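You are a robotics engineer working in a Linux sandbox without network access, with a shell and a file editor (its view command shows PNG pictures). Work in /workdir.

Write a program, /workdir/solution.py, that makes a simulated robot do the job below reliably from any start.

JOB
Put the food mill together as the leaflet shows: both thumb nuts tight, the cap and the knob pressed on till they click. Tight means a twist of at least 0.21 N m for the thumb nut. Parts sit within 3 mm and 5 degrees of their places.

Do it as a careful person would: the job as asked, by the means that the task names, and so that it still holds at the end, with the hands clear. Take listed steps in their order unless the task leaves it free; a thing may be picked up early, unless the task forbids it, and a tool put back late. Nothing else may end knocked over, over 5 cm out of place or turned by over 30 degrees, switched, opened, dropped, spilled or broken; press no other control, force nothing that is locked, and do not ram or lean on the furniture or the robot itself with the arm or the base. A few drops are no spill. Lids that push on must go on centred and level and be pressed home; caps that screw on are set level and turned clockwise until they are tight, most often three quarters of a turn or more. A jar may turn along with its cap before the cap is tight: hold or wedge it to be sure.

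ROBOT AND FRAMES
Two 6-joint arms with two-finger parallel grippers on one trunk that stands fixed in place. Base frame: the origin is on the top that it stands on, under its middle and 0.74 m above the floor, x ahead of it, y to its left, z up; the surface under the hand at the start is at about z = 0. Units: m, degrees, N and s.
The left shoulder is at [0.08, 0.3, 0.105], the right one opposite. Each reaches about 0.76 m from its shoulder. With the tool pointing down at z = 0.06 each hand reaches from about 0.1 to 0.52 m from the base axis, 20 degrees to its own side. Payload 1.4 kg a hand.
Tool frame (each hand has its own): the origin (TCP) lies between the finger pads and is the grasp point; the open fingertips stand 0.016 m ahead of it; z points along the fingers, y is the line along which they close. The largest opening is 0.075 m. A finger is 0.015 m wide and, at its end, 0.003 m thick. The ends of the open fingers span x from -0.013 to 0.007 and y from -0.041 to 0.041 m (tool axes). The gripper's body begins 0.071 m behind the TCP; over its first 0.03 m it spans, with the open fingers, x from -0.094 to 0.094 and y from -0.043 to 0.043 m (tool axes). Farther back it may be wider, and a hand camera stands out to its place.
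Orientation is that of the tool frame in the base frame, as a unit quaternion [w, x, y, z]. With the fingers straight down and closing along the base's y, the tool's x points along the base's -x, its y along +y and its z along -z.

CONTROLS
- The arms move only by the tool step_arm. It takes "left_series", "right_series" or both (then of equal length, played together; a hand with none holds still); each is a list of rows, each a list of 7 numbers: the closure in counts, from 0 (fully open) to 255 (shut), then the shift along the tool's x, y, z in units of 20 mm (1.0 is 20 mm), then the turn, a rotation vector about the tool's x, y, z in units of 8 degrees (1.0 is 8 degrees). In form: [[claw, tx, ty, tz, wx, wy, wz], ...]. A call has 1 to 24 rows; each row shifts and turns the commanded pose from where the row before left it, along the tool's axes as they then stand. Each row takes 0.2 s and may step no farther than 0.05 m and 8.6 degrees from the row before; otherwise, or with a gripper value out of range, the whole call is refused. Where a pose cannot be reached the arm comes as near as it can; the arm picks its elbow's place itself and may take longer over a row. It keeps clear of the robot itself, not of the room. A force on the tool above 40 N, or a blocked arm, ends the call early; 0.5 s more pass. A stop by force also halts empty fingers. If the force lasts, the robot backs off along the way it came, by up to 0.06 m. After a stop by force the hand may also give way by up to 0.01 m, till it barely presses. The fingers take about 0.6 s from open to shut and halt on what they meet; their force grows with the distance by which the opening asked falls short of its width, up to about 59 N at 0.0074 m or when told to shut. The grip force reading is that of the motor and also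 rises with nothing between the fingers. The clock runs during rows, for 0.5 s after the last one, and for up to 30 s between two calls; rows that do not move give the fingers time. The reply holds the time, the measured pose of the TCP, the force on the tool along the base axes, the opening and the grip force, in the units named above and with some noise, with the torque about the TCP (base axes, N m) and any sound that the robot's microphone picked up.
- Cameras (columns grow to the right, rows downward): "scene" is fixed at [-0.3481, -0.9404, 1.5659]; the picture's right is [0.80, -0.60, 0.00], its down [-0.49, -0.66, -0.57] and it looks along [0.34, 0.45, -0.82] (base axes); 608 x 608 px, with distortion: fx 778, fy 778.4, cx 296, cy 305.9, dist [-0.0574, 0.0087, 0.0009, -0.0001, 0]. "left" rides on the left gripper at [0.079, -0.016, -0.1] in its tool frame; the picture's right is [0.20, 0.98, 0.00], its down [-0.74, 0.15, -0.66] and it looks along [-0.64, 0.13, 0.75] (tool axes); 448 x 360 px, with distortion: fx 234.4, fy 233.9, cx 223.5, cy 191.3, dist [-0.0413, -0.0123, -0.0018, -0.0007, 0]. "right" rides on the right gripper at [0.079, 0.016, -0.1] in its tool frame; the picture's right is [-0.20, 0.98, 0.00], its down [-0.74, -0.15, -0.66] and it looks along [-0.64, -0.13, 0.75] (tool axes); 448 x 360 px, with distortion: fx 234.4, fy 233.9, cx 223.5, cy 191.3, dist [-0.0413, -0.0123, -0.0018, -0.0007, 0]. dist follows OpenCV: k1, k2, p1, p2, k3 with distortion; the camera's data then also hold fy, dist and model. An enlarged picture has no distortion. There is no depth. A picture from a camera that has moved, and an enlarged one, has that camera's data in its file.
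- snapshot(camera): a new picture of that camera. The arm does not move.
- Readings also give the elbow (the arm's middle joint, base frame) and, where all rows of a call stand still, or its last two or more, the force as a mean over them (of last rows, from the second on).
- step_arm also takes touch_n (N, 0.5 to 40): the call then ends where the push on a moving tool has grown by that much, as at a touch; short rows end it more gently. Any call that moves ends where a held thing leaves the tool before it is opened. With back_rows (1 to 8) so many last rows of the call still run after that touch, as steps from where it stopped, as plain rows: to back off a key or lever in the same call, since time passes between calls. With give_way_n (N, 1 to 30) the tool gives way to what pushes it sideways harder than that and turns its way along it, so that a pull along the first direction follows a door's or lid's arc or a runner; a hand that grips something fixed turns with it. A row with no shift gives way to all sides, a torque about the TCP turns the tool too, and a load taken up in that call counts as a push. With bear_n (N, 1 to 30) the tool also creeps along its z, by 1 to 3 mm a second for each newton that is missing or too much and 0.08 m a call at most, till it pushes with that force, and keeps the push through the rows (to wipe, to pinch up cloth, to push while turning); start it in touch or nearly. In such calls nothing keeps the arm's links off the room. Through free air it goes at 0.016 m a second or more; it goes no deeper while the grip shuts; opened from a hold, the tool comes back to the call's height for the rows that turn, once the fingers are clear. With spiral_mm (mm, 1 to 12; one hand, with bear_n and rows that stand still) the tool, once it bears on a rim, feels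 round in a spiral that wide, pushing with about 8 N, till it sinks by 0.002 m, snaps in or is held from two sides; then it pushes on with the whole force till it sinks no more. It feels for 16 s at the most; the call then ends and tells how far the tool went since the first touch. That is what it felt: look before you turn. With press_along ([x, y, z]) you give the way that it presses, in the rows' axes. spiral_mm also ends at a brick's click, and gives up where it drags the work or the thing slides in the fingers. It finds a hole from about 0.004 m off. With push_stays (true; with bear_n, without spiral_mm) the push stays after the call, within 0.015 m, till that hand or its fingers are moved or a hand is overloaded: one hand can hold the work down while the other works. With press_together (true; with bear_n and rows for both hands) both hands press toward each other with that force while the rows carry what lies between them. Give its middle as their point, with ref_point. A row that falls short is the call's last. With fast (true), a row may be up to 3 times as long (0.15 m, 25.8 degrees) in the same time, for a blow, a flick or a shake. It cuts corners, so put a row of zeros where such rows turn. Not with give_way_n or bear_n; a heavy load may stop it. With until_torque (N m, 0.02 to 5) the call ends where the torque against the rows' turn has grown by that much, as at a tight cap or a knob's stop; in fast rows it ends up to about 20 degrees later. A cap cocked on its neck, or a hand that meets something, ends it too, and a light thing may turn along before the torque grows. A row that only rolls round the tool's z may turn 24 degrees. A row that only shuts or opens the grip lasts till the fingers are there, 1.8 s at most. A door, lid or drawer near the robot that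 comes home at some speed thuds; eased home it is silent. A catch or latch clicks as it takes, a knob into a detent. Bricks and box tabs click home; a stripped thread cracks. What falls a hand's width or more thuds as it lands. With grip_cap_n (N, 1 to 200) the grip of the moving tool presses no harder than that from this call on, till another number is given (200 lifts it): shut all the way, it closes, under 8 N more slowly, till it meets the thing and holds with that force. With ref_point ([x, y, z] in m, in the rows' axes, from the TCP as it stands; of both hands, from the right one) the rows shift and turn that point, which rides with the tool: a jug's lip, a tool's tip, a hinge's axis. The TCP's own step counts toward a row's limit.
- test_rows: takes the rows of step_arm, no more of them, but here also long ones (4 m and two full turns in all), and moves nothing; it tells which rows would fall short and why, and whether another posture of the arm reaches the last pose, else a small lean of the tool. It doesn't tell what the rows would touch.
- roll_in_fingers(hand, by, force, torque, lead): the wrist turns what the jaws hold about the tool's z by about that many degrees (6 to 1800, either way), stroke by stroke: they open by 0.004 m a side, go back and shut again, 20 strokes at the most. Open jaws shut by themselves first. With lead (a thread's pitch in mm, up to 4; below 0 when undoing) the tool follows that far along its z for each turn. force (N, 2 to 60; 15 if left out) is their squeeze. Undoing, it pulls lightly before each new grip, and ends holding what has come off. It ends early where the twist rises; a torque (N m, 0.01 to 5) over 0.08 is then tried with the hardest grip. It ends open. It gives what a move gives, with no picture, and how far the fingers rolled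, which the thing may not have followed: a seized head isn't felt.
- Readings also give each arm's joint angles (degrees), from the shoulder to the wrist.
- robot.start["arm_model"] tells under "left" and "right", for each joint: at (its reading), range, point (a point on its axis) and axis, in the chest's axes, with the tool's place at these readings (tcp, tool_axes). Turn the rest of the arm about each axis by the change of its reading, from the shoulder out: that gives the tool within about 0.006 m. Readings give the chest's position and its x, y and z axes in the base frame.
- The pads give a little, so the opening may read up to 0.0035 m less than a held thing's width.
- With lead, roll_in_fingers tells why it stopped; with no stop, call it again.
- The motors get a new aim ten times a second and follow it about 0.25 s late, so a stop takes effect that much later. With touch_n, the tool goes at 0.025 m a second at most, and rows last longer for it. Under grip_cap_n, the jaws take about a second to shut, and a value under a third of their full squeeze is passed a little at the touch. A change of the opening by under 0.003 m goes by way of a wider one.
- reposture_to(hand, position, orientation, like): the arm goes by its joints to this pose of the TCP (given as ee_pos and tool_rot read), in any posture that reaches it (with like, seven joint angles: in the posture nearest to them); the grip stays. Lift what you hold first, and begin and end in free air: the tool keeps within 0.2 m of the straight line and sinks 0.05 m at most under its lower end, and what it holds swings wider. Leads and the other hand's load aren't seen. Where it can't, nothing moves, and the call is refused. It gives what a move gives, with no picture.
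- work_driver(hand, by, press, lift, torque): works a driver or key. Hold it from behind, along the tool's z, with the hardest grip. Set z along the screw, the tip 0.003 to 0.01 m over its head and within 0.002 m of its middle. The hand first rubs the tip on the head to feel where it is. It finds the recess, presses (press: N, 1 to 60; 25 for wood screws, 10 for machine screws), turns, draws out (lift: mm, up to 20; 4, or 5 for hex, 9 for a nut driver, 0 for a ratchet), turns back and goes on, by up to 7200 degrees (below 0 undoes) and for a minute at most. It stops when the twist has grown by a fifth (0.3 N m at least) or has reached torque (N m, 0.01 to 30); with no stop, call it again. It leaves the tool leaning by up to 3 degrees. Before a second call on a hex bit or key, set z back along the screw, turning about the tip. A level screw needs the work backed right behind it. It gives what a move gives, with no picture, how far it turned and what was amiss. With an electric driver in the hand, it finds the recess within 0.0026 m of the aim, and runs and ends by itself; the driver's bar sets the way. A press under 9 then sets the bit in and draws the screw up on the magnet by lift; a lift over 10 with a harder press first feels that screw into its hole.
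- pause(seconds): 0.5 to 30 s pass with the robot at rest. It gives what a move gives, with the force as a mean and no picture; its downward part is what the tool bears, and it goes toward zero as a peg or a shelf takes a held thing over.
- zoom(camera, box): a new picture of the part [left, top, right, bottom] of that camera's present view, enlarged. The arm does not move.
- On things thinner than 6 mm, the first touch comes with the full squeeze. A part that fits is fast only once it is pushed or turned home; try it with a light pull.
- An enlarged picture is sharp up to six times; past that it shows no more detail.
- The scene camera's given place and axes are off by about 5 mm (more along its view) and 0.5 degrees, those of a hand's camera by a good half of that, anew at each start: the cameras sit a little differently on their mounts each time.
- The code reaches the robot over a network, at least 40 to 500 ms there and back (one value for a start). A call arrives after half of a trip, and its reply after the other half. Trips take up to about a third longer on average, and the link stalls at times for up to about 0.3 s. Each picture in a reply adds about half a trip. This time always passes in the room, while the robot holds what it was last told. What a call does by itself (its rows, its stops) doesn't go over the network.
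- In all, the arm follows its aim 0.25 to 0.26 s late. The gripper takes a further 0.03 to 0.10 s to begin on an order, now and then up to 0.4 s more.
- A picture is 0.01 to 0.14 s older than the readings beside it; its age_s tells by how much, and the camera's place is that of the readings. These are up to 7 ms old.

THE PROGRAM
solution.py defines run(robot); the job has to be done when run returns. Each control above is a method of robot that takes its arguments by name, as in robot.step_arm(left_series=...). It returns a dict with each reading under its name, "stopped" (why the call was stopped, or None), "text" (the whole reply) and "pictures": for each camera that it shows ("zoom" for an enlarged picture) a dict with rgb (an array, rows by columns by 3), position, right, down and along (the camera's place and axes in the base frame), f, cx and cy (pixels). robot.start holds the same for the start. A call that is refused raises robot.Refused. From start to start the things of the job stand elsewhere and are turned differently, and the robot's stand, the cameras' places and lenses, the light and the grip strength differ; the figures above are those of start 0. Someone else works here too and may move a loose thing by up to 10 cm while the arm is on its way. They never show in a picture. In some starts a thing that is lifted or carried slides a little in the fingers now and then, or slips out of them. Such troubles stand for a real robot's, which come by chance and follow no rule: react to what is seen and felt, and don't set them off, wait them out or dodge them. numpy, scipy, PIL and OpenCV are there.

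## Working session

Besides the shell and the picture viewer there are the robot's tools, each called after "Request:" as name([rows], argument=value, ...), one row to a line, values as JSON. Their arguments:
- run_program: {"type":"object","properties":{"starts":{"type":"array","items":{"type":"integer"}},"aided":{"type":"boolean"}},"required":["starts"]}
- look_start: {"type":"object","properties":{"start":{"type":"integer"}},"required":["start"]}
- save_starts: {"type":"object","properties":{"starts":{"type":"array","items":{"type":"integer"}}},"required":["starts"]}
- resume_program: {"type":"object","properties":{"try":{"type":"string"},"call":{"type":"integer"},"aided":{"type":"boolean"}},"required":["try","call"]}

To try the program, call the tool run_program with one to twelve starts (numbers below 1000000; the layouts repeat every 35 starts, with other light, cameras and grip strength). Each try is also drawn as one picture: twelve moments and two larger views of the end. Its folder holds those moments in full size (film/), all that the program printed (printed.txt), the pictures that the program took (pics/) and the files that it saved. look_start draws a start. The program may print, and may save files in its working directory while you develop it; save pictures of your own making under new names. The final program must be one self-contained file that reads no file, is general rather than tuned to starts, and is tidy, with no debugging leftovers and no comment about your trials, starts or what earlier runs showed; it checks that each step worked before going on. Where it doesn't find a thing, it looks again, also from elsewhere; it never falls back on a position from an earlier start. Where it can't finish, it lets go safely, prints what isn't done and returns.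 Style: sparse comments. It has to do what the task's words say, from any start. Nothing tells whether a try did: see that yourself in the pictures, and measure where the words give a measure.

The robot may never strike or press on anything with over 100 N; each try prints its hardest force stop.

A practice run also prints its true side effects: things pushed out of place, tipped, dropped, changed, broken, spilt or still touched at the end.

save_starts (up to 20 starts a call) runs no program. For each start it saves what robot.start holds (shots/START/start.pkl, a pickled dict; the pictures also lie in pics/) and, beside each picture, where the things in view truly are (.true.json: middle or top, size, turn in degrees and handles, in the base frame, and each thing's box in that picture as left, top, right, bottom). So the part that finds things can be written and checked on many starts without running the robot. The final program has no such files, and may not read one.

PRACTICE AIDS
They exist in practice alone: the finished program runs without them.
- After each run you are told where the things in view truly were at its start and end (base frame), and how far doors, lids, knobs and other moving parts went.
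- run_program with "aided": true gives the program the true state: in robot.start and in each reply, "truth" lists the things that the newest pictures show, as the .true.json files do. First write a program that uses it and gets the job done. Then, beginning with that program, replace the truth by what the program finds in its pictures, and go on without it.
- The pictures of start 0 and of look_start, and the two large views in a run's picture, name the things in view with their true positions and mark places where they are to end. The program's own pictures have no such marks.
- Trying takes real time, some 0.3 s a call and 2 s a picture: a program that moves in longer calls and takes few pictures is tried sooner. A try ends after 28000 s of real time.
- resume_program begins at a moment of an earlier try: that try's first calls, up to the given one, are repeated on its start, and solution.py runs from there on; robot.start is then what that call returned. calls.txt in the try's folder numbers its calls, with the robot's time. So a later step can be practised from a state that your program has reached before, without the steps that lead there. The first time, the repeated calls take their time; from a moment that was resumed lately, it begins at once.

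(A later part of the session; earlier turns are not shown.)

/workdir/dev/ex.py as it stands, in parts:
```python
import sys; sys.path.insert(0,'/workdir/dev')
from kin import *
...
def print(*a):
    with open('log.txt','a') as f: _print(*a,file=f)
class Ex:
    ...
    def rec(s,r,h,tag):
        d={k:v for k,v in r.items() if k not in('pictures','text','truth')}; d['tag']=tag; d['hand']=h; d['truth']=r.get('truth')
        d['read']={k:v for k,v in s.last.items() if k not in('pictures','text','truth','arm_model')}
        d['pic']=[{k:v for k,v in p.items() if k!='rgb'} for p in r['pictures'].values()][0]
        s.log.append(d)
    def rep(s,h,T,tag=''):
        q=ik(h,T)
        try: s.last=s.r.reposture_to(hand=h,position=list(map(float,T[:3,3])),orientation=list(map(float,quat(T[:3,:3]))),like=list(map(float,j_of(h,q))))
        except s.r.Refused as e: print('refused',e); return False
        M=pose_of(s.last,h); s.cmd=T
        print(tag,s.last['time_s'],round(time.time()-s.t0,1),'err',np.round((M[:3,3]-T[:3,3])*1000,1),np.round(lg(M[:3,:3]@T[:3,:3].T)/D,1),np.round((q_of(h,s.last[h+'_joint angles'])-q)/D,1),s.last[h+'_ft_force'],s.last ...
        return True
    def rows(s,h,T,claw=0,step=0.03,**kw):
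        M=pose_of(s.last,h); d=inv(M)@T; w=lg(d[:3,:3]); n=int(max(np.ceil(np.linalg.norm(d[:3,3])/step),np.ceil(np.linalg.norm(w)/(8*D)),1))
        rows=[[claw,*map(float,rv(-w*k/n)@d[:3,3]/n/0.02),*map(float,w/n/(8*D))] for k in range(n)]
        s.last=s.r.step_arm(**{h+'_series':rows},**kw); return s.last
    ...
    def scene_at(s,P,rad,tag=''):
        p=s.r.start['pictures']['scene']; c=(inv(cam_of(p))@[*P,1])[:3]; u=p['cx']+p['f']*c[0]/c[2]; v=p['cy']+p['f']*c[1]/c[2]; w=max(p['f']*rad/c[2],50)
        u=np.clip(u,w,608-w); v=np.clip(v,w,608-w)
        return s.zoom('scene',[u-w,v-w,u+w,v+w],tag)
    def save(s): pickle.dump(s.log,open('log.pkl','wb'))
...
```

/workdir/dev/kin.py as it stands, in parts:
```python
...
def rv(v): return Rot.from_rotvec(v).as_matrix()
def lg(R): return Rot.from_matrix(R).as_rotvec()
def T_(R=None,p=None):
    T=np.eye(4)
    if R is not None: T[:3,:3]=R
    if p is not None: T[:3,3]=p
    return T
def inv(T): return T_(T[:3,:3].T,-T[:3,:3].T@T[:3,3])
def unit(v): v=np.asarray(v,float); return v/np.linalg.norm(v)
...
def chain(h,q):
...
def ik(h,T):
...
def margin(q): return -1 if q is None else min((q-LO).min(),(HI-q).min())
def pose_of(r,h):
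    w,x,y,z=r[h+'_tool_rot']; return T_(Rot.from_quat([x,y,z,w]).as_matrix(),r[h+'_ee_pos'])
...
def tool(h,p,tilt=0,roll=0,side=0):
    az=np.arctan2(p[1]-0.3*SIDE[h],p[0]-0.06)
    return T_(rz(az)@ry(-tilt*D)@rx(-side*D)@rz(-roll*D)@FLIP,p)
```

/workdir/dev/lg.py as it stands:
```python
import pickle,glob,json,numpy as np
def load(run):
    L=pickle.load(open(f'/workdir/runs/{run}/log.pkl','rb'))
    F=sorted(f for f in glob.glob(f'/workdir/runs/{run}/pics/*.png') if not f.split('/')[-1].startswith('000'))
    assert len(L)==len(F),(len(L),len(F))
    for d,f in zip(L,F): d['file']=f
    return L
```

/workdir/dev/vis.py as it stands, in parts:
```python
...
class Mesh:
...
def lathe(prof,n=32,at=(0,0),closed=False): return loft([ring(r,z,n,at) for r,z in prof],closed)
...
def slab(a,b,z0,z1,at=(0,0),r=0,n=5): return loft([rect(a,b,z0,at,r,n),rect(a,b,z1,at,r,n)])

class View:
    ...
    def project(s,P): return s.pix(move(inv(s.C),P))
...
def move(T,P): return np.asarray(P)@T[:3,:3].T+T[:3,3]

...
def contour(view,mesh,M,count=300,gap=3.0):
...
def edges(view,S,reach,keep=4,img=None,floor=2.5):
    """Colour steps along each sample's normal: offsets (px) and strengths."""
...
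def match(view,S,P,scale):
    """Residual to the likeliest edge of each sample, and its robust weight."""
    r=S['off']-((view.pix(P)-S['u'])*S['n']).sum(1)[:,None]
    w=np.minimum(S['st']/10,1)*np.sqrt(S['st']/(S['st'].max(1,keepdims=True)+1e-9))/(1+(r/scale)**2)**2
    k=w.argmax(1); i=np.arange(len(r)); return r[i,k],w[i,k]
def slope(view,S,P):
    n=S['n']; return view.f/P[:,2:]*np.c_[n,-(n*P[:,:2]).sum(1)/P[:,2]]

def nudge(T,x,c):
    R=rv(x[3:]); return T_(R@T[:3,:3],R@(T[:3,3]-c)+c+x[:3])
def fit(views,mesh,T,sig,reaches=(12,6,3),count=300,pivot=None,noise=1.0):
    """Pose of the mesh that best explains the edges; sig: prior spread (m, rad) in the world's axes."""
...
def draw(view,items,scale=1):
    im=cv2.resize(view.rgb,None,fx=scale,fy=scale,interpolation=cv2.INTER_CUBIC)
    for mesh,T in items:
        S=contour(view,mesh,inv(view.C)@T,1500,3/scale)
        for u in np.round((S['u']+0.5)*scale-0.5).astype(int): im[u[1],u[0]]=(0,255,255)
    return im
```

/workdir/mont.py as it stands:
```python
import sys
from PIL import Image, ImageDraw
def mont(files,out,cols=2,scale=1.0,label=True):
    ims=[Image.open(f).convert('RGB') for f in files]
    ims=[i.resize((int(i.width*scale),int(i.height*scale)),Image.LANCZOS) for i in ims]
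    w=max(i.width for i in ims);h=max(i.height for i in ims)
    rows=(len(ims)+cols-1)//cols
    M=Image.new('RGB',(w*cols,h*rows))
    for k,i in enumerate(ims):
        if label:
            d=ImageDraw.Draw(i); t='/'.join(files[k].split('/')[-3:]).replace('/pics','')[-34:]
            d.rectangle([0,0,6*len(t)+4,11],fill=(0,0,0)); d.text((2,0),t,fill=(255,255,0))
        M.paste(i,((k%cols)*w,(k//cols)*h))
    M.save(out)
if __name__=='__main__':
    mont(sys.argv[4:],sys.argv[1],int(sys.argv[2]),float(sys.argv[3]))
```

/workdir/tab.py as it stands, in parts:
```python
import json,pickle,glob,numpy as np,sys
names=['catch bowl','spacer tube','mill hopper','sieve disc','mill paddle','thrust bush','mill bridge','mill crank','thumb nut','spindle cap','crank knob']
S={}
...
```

View /tmp/a.png

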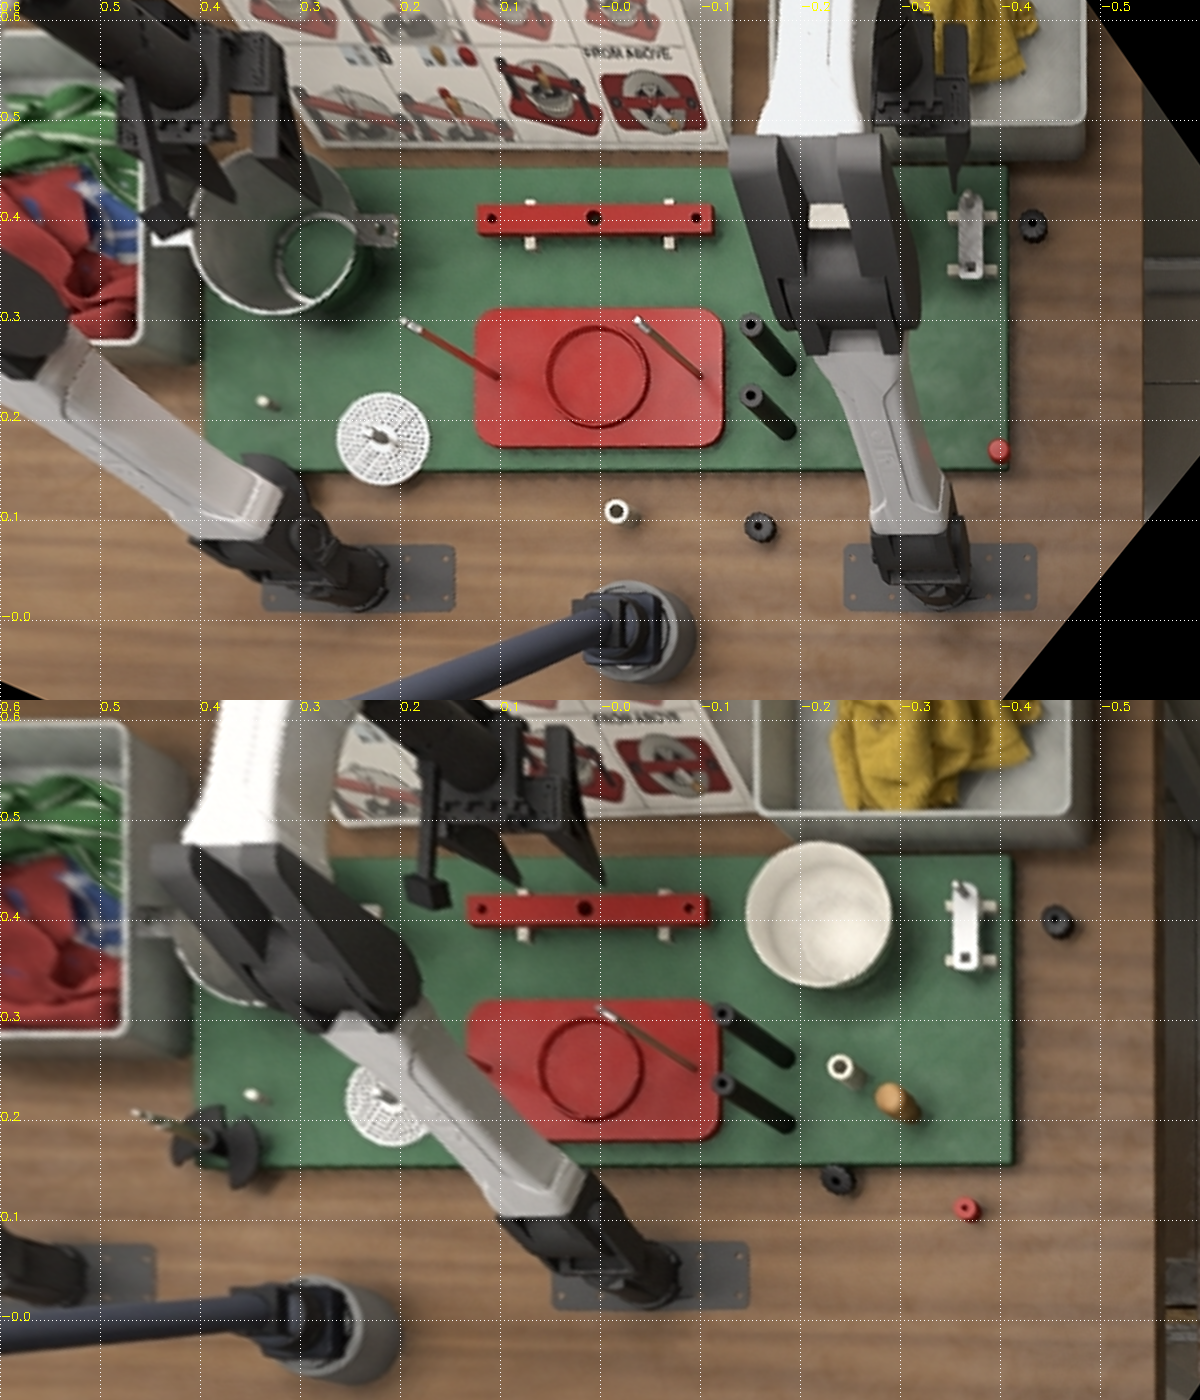

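```bash
cd /workdir; cat > dev/ba.py <<'E'
import sys; sys.path.insert(0,'/workdir/dev')
from vis import *
from lg import *
from PIL import Image
np.set_printoptions(precision=3,suppress=True,linewidth=170)
def getview(d): 
    p=dict(d['pic']); p['rgb']=np.array(Image.open(d['file']).convert('RGB')); return View(p)
def tomask(v,S,mask):
    if mask is None: return S
    u=np.round(S['u']).astype(int); ok=~mask[u[:,1],u[:,0]]; return {k:a[ok] for k,a in S.items()}
def bundle(build,par,free,obs,reaches=(6,4,3,3),count=700,psig=3.0):
    """obs: list of dict(v,T,sig,mask): T object pose (world), each free with prior sig"""
    par=dict(par); p0=np.array([par[k] for k in free],float); p=p0.copy()
    for o in obs: o.setdefault('T0',o['T']); o['x']=o.get('x',np.zeros(6))
    for reach in reaches:
        mesh=build(par); dV=[(build({**par,k:par[k]+0.01}).V-mesh.V)/0.01 for k in free]; dp=np.zeros(len(free))
        for o in obs:
            v=o['v']; o['S']=S=tomask(v,contour(v,mesh,inv(v.C)@o['T'],count),o.get('mask'))
            if len(S['u']): edges(v,S,reach)
            S['dX']=np.stack([d[S['E'][:,0]]*(1-S['fr'])+d[S['E'][:,1]]*S['fr'] for d in dV],-1) if free else np.zeros((len(S['u']),3,0))
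        for scale in np.maximum(np.array([.6,.4,.25,.2])*reach,0.6):
            Hs=np.eye(len(free))/psig**2; gs=-(p+dp-p0)/psig**2; keep=[]; res=[]
            for o in obs:
                v,S,T=o['v'],o['S'],o['T']
                if not len(S['u']): continue
                c=o['c']; W=move(T,S['X']+S['dX']@dp); P=move(inv(v.C),W); r,w=match(v,S,P,scale); G=slope(v,S,P)@v.C[:3,:3].T
                J=np.c_[G,np.cross(W-c-o['x'][:3],G)]; Jp=np.einsum('ni,nik->nk',G@T[:3,:3],S['dX']); o['good']=np.mean(abs(r)<1); res.append(r[abs(r)<2]); w=w/scale**2
                info=np.diag(1/np.square(o['sig'])); A=info+J.T@(J*w[:,None]); B=J.T@(Jp*w[:,None]); g=J.T@(w*r)-info@o['x']; Ai=np.linalg.inv(A); o['H']=A
                Hs+=Jp.T@(Jp*w[:,None])-B.T@Ai@B; gs+=Jp.T@(w*r)-B.T@Ai@g; keep.append((o,Ai,B,g))
            d=np.linalg.solve(Hs,gs) if free else np.zeros(0); dp+=d
            for o,Ai,B,g in keep:
                e=Ai@(g-B@d); x=o['x']; o['x']=np.r_[x[:3]+e[:3],lg(rv(e[3:])@rv(x[3:]))]; o['T']=nudge(o['T0'],o['x'],o['c'])
        p=p+dp; par.update(zip(free,p))
    if free: print({k:(round(float(a),2),round(float(b),2)) for k,a,b in zip(free,p,np.sqrt(np.diag(np.linalg.inv(Hs))))})
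    print('mad',np.median(abs(np.concatenate(res))),'good',np.array([o.get('good',0) for o in obs]).round(2))
    return par
def rig(p):
    return Mesh(slab(p['ma'],p['mb'],0,16,(p['mx'],p['my'])),slab(p['fa'],p['fb'],16,p['fz'],r=p['fr']),
      lathe([(p['ro'],p['fz']),(p['ro'],p['rz']),(p['ri'],p['rz']),(p['ri'],p['fz']),(p['ri']+1,p['fz']-5)],48,closed=True),
      *[lathe([(p['rr'],p['fz']),(p['rr'],p['ch']),(p['rt'],p['top'])],16,(0,s*p['sp'])) for s in (-1,1)],
      slab(p['ba'],p['bb'],26,36,(p['bx'],0)))
RIG=dict(ma=155,mb=410,mx=65,my=0,fa=70,fb=125,fz=26,fr=22,ro=52,ri=48,rz=32,rr=4,ch=151,rt=3,top=154,sp=103,ba=14,bb=117,bx=155)
E
cat > t1.py <<'E'
import sys; sys.path.insert(0,'dev')
from ba import *
obs=[]
for run,y0 in (('004_start4',-0.262),('004_start0',-0.062),('004_start1',0.038),('004_start14',-0.262)):
    L=load(run); V=[getview(d) for d in L]
    mx=np.percentile([v.rgb.max(2) for v in V],30,axis=0); m=(mx<62); m[:135]=0
    m=cv2.dilate(cv2.morphologyEx(m.astype(np.uint8),cv2.MORPH_CLOSE,np.ones((15,15))),np.ones((9,9)))>0
    O=[dict(v=v,T=T_(p=[0.257,y0,0]),sig=[.006]*3+[.04]*3,c=pose_of(d['read'],'right')[:3,3],mask=m,d=d,run=run,y0=y0) for v,d in zip(V,L)]
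    bundle(rig,RIG,[],O,(24,16,10,6,4)); obs+=O
    print(np.array([o['x'] for o in O[:4]])*([1000]*3+[1/D]*3))
pickle.dump([{k:v for k,v in o.items() if k not in('S',)} for o in obs],open('/tmp/obs.pkl','wb'))
m=rig(RIG)
Image.fromarray(np.vstack([np.hstack([draw(o['v'],[(m,o['T'])]) for o in obs[k:k+4]]) for k in (0,24,50)])).save('/tmp/a.png')
E
time python3 t1.py
```

```text
mad 0.4521668989773039 good [0.75 0.73 0.76 0.79 0.7  0.76 0.7  0.72 0.75 0.79 0.73 0.77 0.79 0.78 0.72 0.78 0.78 0.78 0.76 0.7  0.77 0.8 ]
[[ 1.516 -0.649  2.373  0.291 -0.349 -1.298]
 [ 3.524 -3.397  5.04  -0.     0.625 -1.206]
 [ 3.908 -1.012  3.501  0.252  0.61  -1.174]
 [ 3.68  -0.811  0.444  0.508 -0.348 -1.158]]
mad 0.44217837488732536 good [0.68 0.75 0.7  0.79 0.71 0.76 0.56 0.59 0.74 0.77 0.74 0.79 0.81 0.74 0.8  0.69 0.79 0.77 0.77 0.76 0.74 0.66]
[[ 2.355  2.473  0.666  0.887  1.146  2.311]
 [ 3.867  2.067 -2.299 -0.037  1.029  2.023]
 [ 2.657  2.634  0.408  0.696  1.107  1.722]
 [ 1.622  4.099 -0.803  0.36   0.406  1.923]]
mad 0.4960469877770885 good [0.69 0.67 0.72 0.65 0.5  0.74 0.76 0.66 0.6  0.67 0.73 0.6  0.77 0.69 0.72 0.55 0.58 0.77 0.8  0.7  0.66 0.75]
[[ 5.852  7.123  0.37   1.105 -0.231 -1.879]
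 [ 5.762  7.518  0.204  1.49  -0.324 -1.882]
 [-3.319 10.61   0.447  2.298 -0.792 -1.873]
 [-0.995  5.309 -5.561  2.955 -1.837 -1.999]]
mad 0.47931038137564097 good [0.7  0.5  0.74 0.72 0.74 0.75 0.7  0.58 0.7  0.76 0.77 0.66 0.77 0.76 0.67 0.75 0.74 0.72 0.74 0.7  0.8  0.73]
[[ 0.88   2.807  1.509  2.021 -0.884 -4.353]
 [-0.058 -2.77   0.369  2.392 -0.8   -2.178]
 [ 2.206  1.699  1.425  2.731 -0.078 -3.966]
 [-2.934 -2.872 -3.319  3.145 -1.168 -3.825]]
real	0m10.266s
user	0m14.790s
sys	0m0.440s
```

View /tmp/a.png

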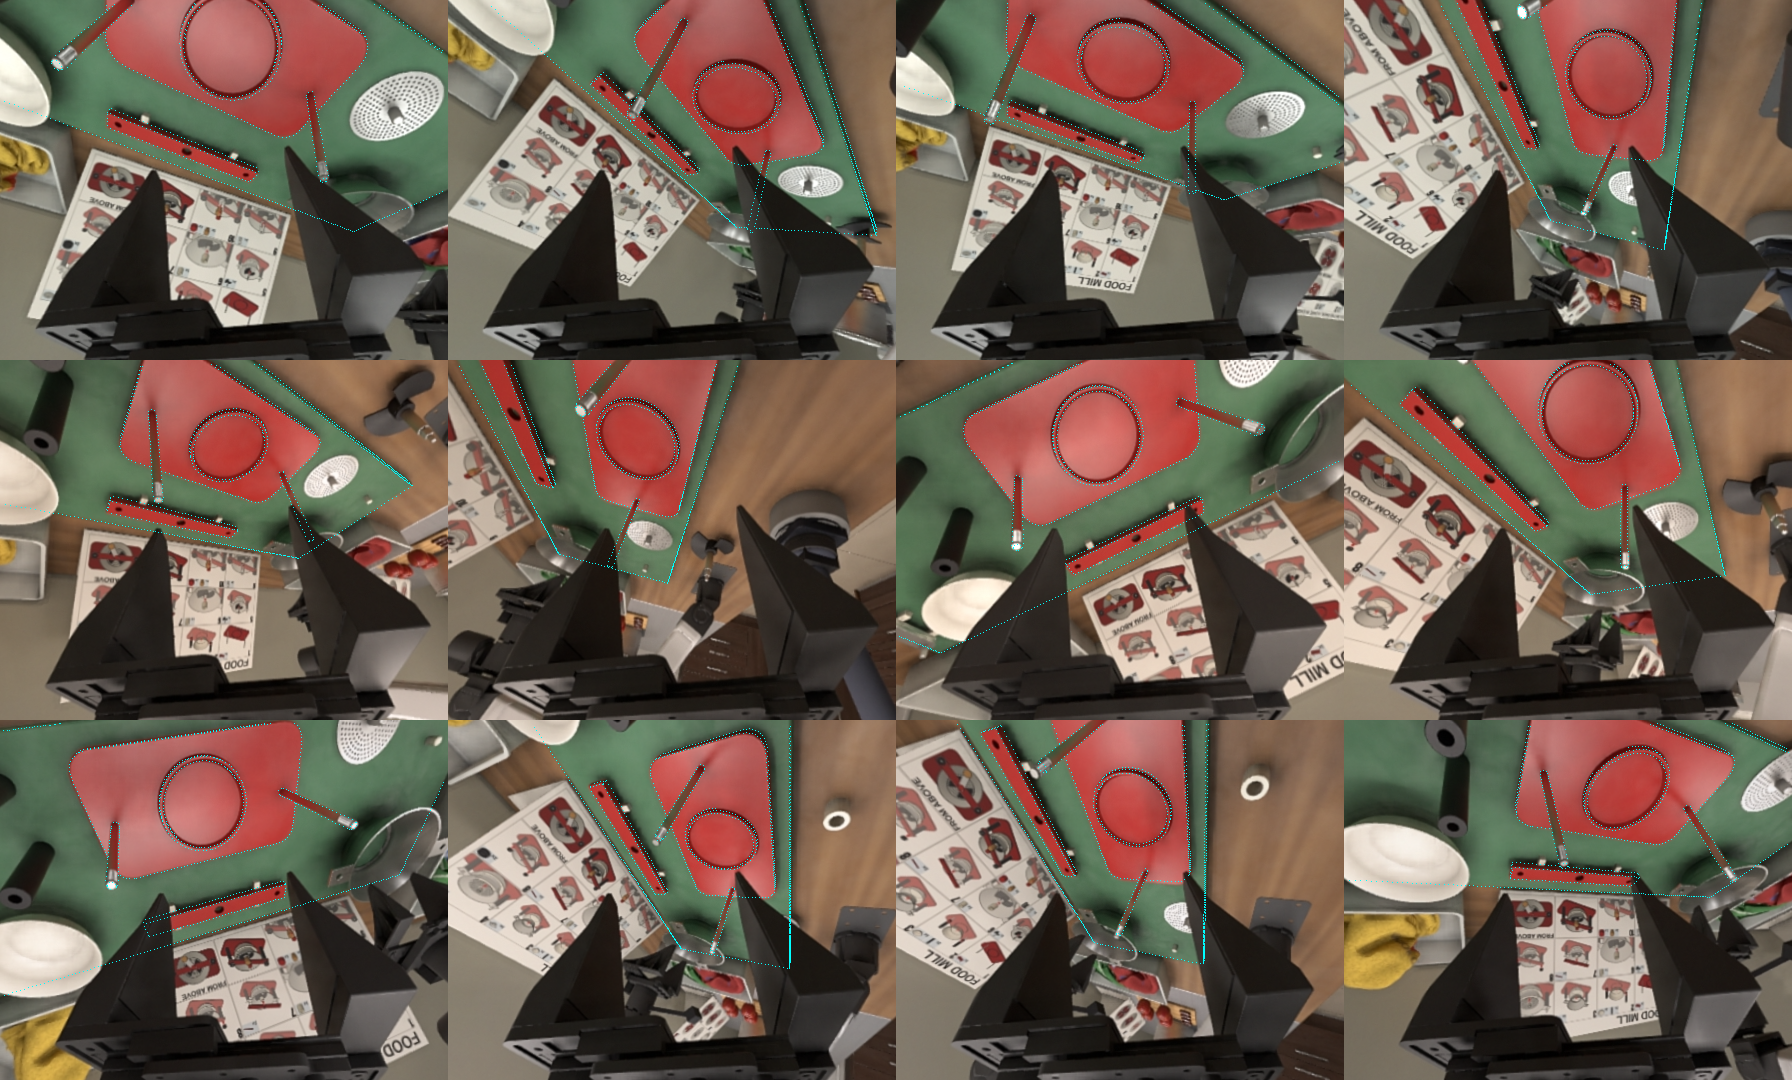

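```bash
cd /workdir; cat > t1.py <<'E'
import os; os.environ['OPENBLAS_NUM_THREADS']='1'
import sys; sys.path.insert(0,'dev')
from ba import *
obs=pickle.load(open('/tmp/obs.pkl','rb'))
free=['ma','mb','mx','my','fa','fb','fz','fr','ro','ri','rz','rr','sp','top','ch','rt']
par=bundle(rig,RIG,free,obs,(5,4,3,3))
par=bundle(rig,par,free,obs,(4,3,2,2))
pickle.dump([{k:v for k,v in o.items() if k not in('S',)} for o in obs],open('/tmp/obs2.pkl','wb'))
E
python3 t1.py | cut -c1-600 | grep -v '^ '
cat > t2.py <<'E'
import os; os.environ['OPENBLAS_NUM_THREADS']='1'
import sys; sys.path.insert(0,'dev')
from ba import *
from scipy.optimize import least_squares
obs=pickle.load(open('/tmp/obs2.pkl','rb'))
h='right'
def grav(q):
    T,P,A=chain(h,q); pts=[(P[1]+P[2])/2,(P[2]+P[3])/2,P[3],P[4],T[:3,3]-T[:3,:3]@[0.044,0,0.1]]; m=[1.4,1.0,0.45,0.4,0.7]; first=[1,2,3,4,5]
    return np.array([sum(A[j]@np.cross(p-P[j],[0,0,-9.81*mm]) for p,mm,f in zip(pts,m,first) if f>=j) for j in range(6)])
for run in sorted({o['run'] for o in obs}):
    O=[o for o in obs if o['run']==run]
    for o in O:
        o['Tr']=pose_of(o['d']['read'],h); o['Ct']=T_(p=[0.257,o['y0'],0])@inv(o['T'])@o['v'].C
    Cs=[inv(o['Tr'])@o['v'].C for o in O]; cam=T_(Rot.from_matrix([c[:3,:3] for c in Cs]).mean().as_matrix(),np.mean([c[:3,3] for c in Cs],0))
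    prev=None
    for o in O:
        o['q']=ik(h,o['v'].C@inv(cam)); o['g']=grav(o['q']); o['s']=np.sign(o['q']-prev) if prev is not None else np.zeros(6); prev=o['q']
    def err(x,o):
        q=o['q']+x[:6]*D+x[12:18]*D*o['g']+x[18:24]*D*o['s']+x[24:30]*D*np.sign(o['g'])+x[30:36]*D*(o['q']-[0,0,1.3,1.3,0,0])
        T=fk(h,q)@cam@T_(rv(x[9:12]*D),x[6:9]/1000); Tt=o['Ct']
        c=np.array([0.257,o['y0'],0.05]); E=Tt@inv(T)
        return np.r_[(move(E,c)-c)*1000,lg(E[:3,:3])/D]
    print(run)
    for name,act in (('none',[]),('off+cam',[0,1]),('+sag',[0,1,2]),('+back',[0,1,2,3]),('+scale',[0,1,2,5]),('all',[0,1,2,3,5])):
        sg=np.full(36,1e-6)
        for a in act: sg[6*a:6*a+6]=[3,3,3,.4,.4,.4] if a==1 else 3
        r=least_squares(lambda x:np.r_[np.concatenate([err(x,o)/[.4,.4,.6,.1,.1,.1] for o in O]),x/sg],np.zeros(36),loss='soft_l1',x_scale=sg)
        e=np.array([err(r.x,o) for o in O]); print('  ',name,np.sqrt((e**2).mean(0)).round(2))
        if name in('+sag','all'): print(r.x.reshape(6,6)[act].round(2))
E
python3 t2.py
```

```text
{'ma': (152.93, 0.03), 'mb': (408.24, 0.18), 'mx': (64.5, 0.03), 'my': (-0.64, 0.17), 'fa': (69.11, 0.03), 'fb': (124.17, 0.06), 'fz': (28.39, 0.07), 'fr': (24.22, 0.11), 'ro': (50.27, 0.03), 'ri': (50.23, 0.03), 'rz': (32.41, 0.07), 'rr': (3.8, 0.01), 'sp': (102.01, 0.05), 'top': (154.43, 0.1), 'ch': (146.25, 0.64), 'rt': (2.88, 0.03)}
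mad 0.17665301829469438 good [0.87 0.83 0.85 0.89 0.88 0.88 0.79 0.81 0.89 0.84 0.89 0.88 0.89 0.85 0.87 0.87 0.86 0.89 0.87 0.86 0.88 0.88 0.82 0.82 0.8  0.94 0.82 0.9  0.84 0.85 0.87 0.87 0.9
{'ma': (152.96, 0.03), 'mb': (408.1, 0.18), 'mx': (64.61, 0.03), 'my': (-0.39, 0.16), 'fa': (69.06, 0.03), 'fb': (123.97, 0.06), 'fz': (28.57, 0.07), 'fr': (24.23, 0.11), 'ro': (50.84, 0.03), 'ri': (48.81, 0.02), 'rz': (34.14, 0.08), 'rr': (3.8, 0.01), 'sp': (101.95, 0.05), 'top': (154.41, 0.09), 'ch': (145.34, 0.72), 'rt': (2.87, 0.03)}
mad 0.16252359316314782 good [0.86 0.79 0.8  0.84 0.82 0.84 0.76 0.77 0.86 0.81 0.83 0.84 0.86 0.83 0.83 0.85 0.84 0.84 0.83 0.85 0.87 0.85 0.78 0.77 0.74 0.9  0.82 0.89 0.8  0.81 0.79 0.83 0.85
004_start0
   none [4.46 3.72 1.74 0.7  0.92 1.81]
   off+cam [0.55 0.51 0.72 0.14 0.28 0.12]
   +sag [0.58 0.5  0.63 0.15 0.24 0.12]
[[ 0.29 -0.47  1.13 -0.14  1.57  1.79]
 [ 1.9   0.83  0.33 -0.33  0.06  0.01]
 [-0.    0.07 -0.1  -0.11 -0.13 -0.  ]]
   +back [0.44 0.45 0.65 0.17 0.2  0.11]
   +scale [0.59 0.46 0.63 0.16 0.22 0.12]
   all [0.43 0.45 0.65 0.17 0.2  0.11]
[[ 0.29 -0.21  0.92 -0.24  1.57  1.82]
 [ 1.8   0.78  0.18 -0.34  0.05  0.  ]
 [-0.    0.03 -0.06  0.04 -0.75 -0.  ]
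 [-0.08 -0.08 -0.07 -0.03 -0.05 -0.07]
 [ 0.04  0.51  0.03  0.04 -0.26  0.02]]
004_start1
   none [ 7.52 10.72  5.1   1.76  0.59  2.02]
   off+cam [0.82 0.6  0.8  0.15 0.22 0.37]
   +sag [0.82 0.6  0.68 0.11 0.2  0.38]
[[-0.84  0.9  -3.42  2.65 -0.71 -2.79]
 [ 0.57 -5.71  0.45  0.   -0.12 -0.21]
 [-0.   -0.01  0.31  0.12  1.29  0.  ]]
   +back [0.66 0.47 0.67 0.11 0.19 0.38]
   +scale [0.77 0.58 0.72 0.11 0.19 0.35]
   all [0.6  0.48 0.66 0.11 0.19 0.37]
[[-0.55  0.32 -3.23  1.94 -0.73 -2.84]
 [ 0.58 -3.77 -1.66 -0.06 -0.1  -0.2 ]
 [ 0.    0.11  0.4   0.3   1.08  0.  ]
 [-0.13 -0.02  0.    0.01 -0.02  0.  ]
 [-0.32 -1.09 -0.23  0.42 -0.14  0.04]]
004_start14
   none [4.25 6.42 4.   2.27 0.86 4.21]
   off+cam [0.59 0.73 0.75 0.24 0.25 0.14]
   +sag [0.4  0.75 0.88 0.17 0.22 0.12]
[[ 0.38  0.57 -1.24  1.35  0.29 -4.26]
 [ 0.56 -2.54  3.19 -0.07  0.01 -0.08]
 [-0.    0.04  0.13 -0.32 -2.46 -0.  ]]
   +back [0.47 0.61 0.73 0.17 0.2  0.12]
   +scale [0.37 0.69 0.75 0.19 0.2  0.13]
   all [0.41 0.6  0.69 0.18 0.19 0.11]
[[ 0.34  0.36  2.85  1.92  0.26 -4.29]
 [ 0.5  -2.77  3.18 -0.1   0.02 -0.07]
 [-0.    0.16 -0.74 -0.9   0.26 -0.  ]
 [-0.06 -0.02  0.03 -0.   -0.07 -0.06]
 [-0.07 -0.32  0.12 -1.69  1.21 -0.02]]
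004_start4
   none [1.31 2.57 2.28 0.54 0.52 1.17]
   off+cam [0.49 0.67 0.59 0.14 0.23 0.13]
   +sag [0.33 0.68 0.74 0.12 0.18 0.12]
[[ 0.03  0.32 -1.56  1.   -0.16 -1.12]
 [ 2.4  -2.41  3.88 -0.14  0.07 -0.06]
 [ 0.    0.06  0.18 -0.13 -1.75 -0.  ]]
   +back [0.36 0.51 0.6  0.1  0.16 0.09]
   +scale [0.34 0.59 0.62 0.12 0.16 0.12]
   all [0.37 0.49 0.56 0.1  0.15 0.1 ]
[[-0.01  0.47  1.56  1.49 -0.22 -1.16]
 [ 2.27 -2.79  4.01 -0.19  0.06 -0.07]
 [ 0.    0.13 -0.55 -0.69  0.38  0.  ]
 [-0.11 -0.06  0.02 -0.02 -0.08 -0.03]
 [-0.08  0.26  0.66 -1.03  0.89  0.  ]]
```

```bash
cd /workdir
cat > solution.py <<'E'
import sys; sys.path.insert(0,'/workdir/dev')
from ex import *
def run(robot):
    e=Ex(robot); h='right'
    tr=robot.start['truth']
    y0=[t for t in tr if t['name']=='mill bridge'][0]['centre'][1]
    M=pose_of(e.last,h); p=M[:3,3]
    e.rows(h,T_(M[:3,:3],p+[0,0,0.02]))
    e.rows(h,tool(h,p+[-0.01,0,0.11],18))
    e.rep(h,tool(h,[0.0,-0.6,0.15],0))
    for t in tr:
        if t['name'] in ('catch bowl','mill hopper','mill paddle','sieve disc','thrust bush','mill crank','thumb nut','spindle cap','crank knob'):
            e.scene_at(np.array(t['centre']),0.55*max(t['size']),t['name'])
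    e.scene_at(np.array([0.257,y0-0.1,0.14]),0.03,'rod'); e.scene_at(np.array([0.257,y0-0.05,0.03]),0.08,'foot')
    c=robot.start['pictures']['scene']['position']; P=np.array([0.12,-0.66,0.13]); z=unit(P+[0,0,0.06]-c); x=unit(np.cross([0,0,-1],z)); y=np.cross(z,x)
    for name,R in (('side',np.c_[-x,-np.cross(y,x),y]),('side2',np.c_[x,np.cross(y,x),y]),('front',np.c_[-z,np.cross(y,-z),y])):
        R=R.copy(); 
        if R[2,2]>0: R[:,2]*=-1
        R[:,1]=np.cross(R[:,2],R[:,0]); T=T_(R,P); print(name,ik(h,T)/D)
        if margin(ik(h,T))<0: continue
        e.rep(h,T)
        for cl in (0,255):
            e.rows(h,pose_of(e.last,h),cl); e.scene_at(P+[0,0,0.1],0.16,name); e.scene_at(P+[0,0,0.03],0.06,name)
    e.save()
E
```

```text
(no output)
```

Request:
run_program(starts=[3], aided=true)

```text
start 3: the program ran to its end; ended at 15 s after 29 calls; force stops 0; side effects: none; picture: runs/006_start3/film.png
truly, at the start (base frame, m): catch bowl middle [0.392, -0.507, 0.039], turned -90.0 degrees; spacer tube middle [0.272, -0.447, 0.064], turned -90.0 degrees; spacer tube middle [0.207, -0.447, 0.064], turned -90.0 degrees; mill hopper middle [0.38, 0.023, 0.046], turned -90.0 degrees; sieve disc middle [0.19, -0.065, 0.028], turned -16.0 degrees; mill paddle middle [0.127, 0.095, 0.045], turned 93.0 degrees; thrust bush middle [0.135, -0.536, 0.014], turned -92.0 degrees; mill bridge middle [0.412, -0.262, 0.031], turned -90.0 degrees; mill crank middle [0.393, -0.637, 0.042], turned 0.0 degrees; thumb nut middle [0.178, -0.647, 0.025], turned 160.0 degrees; thumb nut middle [0.267, -0.636, 0.025], turned 82.0 degrees; spindle cap middle [0.244, -0.718, 0.009], turned 168.0 degrees; crank knob middle [0.369, -0.726, 0.021], turned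 151.0 degrees; blue tea towel middle [0.407, 0.294, 0.019]; red napkin middle [0.353, 0.262, 0.035]; linen basket middle [0.427, 0.273, 0.033], turned 0.0 degrees
truly, at the end (base frame, m): catch bowl middle [0.392, -0.507, 0.039], turned -90.0 degrees; spacer tube middle [0.272, -0.447, 0.064], turned -90.0 degrees; spacer tube middle [0.207, -0.447, 0.064], turned -90.0 degrees; mill hopper middle [0.38, 0.023, 0.046], turned -90.0 degrees; sieve disc middle [0.19, -0.065, 0.028], turned -16.0 degrees; thrust bush middle [0.135, -0.536, 0.014], turned -92.0 degrees; mill bridge middle [0.412, -0.262, 0.031], turned -90.0 degrees; mill crank middle [0.393, -0.637, 0.042], turned 0.0 degrees; thumb nut middle [0.178, -0.647, 0.025], turned 160.0 degrees; thumb nut middle [0.267, -0.636, 0.025], turned 82.0 degrees; spindle cap middle [0.244, -0.718, 0.009], turned 168.0 degrees; crank knob middle [0.369, -0.726, 0.021], turned 151.0 degrees; blue tea towel middle [0.407, 0.294, 0.019]; red napkin middle [0.353, 0.262, 0.035]; linen basket middle [0.427, 0.273, 0.033], turned 0.0 degrees; green dish cloth middle [0.489, 0.277, 0.032]
```

```bash
cd /workdir; cat runs/006_start3/log.txt; cat > t1.py <<'E'
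import sys; sys.path.insert(0,'dev')
from ba import *
from mont import mont
L=load('006_start3'); print([(i,d['tag']) for i,d in enumerate(L)])
fs=[]
for i,d in enumerate(L[:12]):
    v=getview(d); im=(255*(v.rgb/255.)**0.7).astype(np.uint8); Image.fromarray(im).save(f'/tmp/p{i}.png'); fs.append(f'/tmp/p{i}.png')
mont(fs,'/tmp/a.png',4,0.75)
E
python3 t1.py
```

```text
 4.0 3.3 err [ 0.  -4.9  4.7] [-1.9  0.5 -0.1] [ 0.2 -0.7 -0.5 -0.9  0.1  0.2] [0.3, -1.4, 0.7] None
side [-70.73873054  14.58428388  88.67113165  64.80991287   9.8272415
 -51.07901938]
 7.3 20.9 err [ 0.5 -0.2 -3.9] [ 1.  -0.  -0.4] [-0.2  1.  -0.5  0.4 -0.3  0.4] [0.6, -1.6, -0.2] None
side2 [-83.5148759    3.31517752 101.89286681  61.01027261   6.9724369
 116.33090096]
 11.9 30.3 err [ 0.2  0.6 -3.1] [1.  0.6 0.4] [ 0.2  0.8 -0.5  0.7  0.4 -0.2] [0.4, -4.4, 1.5] None
front [ -72.00718277    1.33276724  106.51164605   60.00896882    9.56262457
 -142.33753881]
[(0, 'catch bowl'), (1, 'mill hopper'), (2, 'sieve disc'), (3, 'mill paddle'), (4, 'thrust bush'), (5, 'mill crank'), (6, 'thumb nut'), (7, 'thumb nut'), (8, 'spindle cap'), (9, 'crank knob'), (10, 'rod'), (11, 'foot'), (12, 'side'), (13, 'side'), (14, 'side'), (15, 'side'), (16, 'side2'), (17, 'side2'), (18, 'side2'), (19, 'side2')]
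```

View /tmp/a.png

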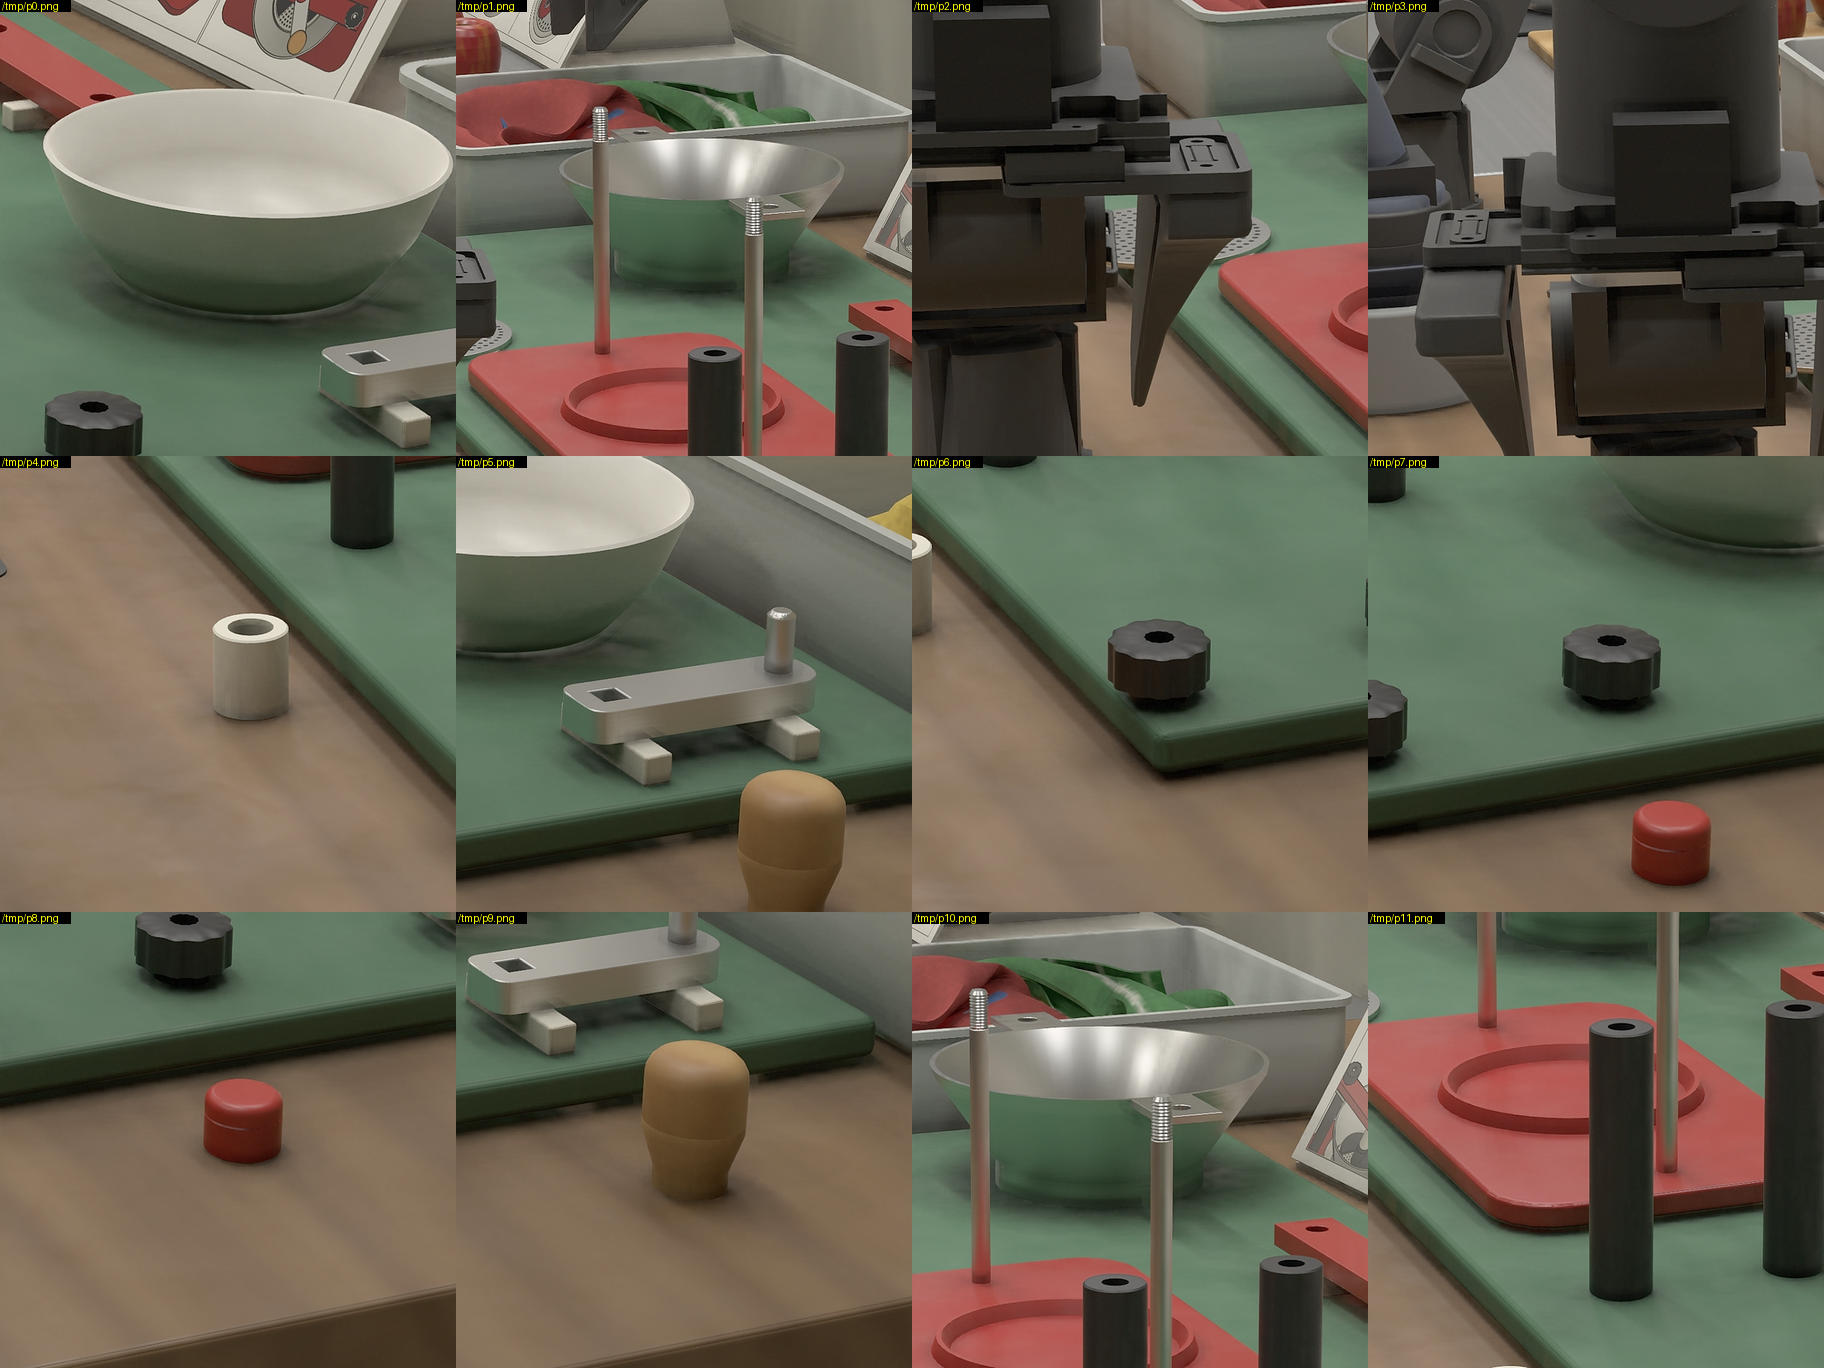

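```bash
cd /workdir; cat > t1.py <<'E'
import sys; sys.path.insert(0,'dev')
from ba import *
L=load('006_start3')
def ortho(d,T,ax,r0,r1,res):
    v=getview(d); a=np.arange(r0[0],r0[1],res); z=np.arange(r1[0],r1[1],res); P=np.zeros((len(z),len(a),3)); P[...,ax]=a[None]; P[...,2]=z[:,None]
    u=v.project(move(T,P/1000)).astype(np.float32); im=cv2.remap((255*(v.rgb/255.)**0.55).astype(np.uint8),u[...,0],u[...,1],cv2.INTER_CUBIC)
    g=20 if res>0.3 else 10
    for i,x in enumerate(z):
        if abs(x/g-round(x/g))<1e-6: im[i,::4]=255; cv2.putText(im,f'{x:.0f}',(0,i),0,.4,(255,255,0))
    for i,y in enumerate(a):
        if abs(y/g-round(y/g))<1e-6: im[::4,i]=255; cv2.putText(im,f'{y:.0f}',(i,10),0,.35,(255,255,0))
    return im
A=[ortho(L[i],pose_of(L[i]['read'],'right'),0,(-160,120),(-260,40),0.5) for i in (12,14,16)]
B=[ortho(L[i],pose_of(L[i]['read'],'right'),0,(-80,32),(-90,30),0.2) for i in (13,15,19)]
Image.fromarray(np.vstack([np.hstack(A),np.hstack(B)])).save('/tmp/a.png')
E
python3 t1.py
```

```text
(no output)
```

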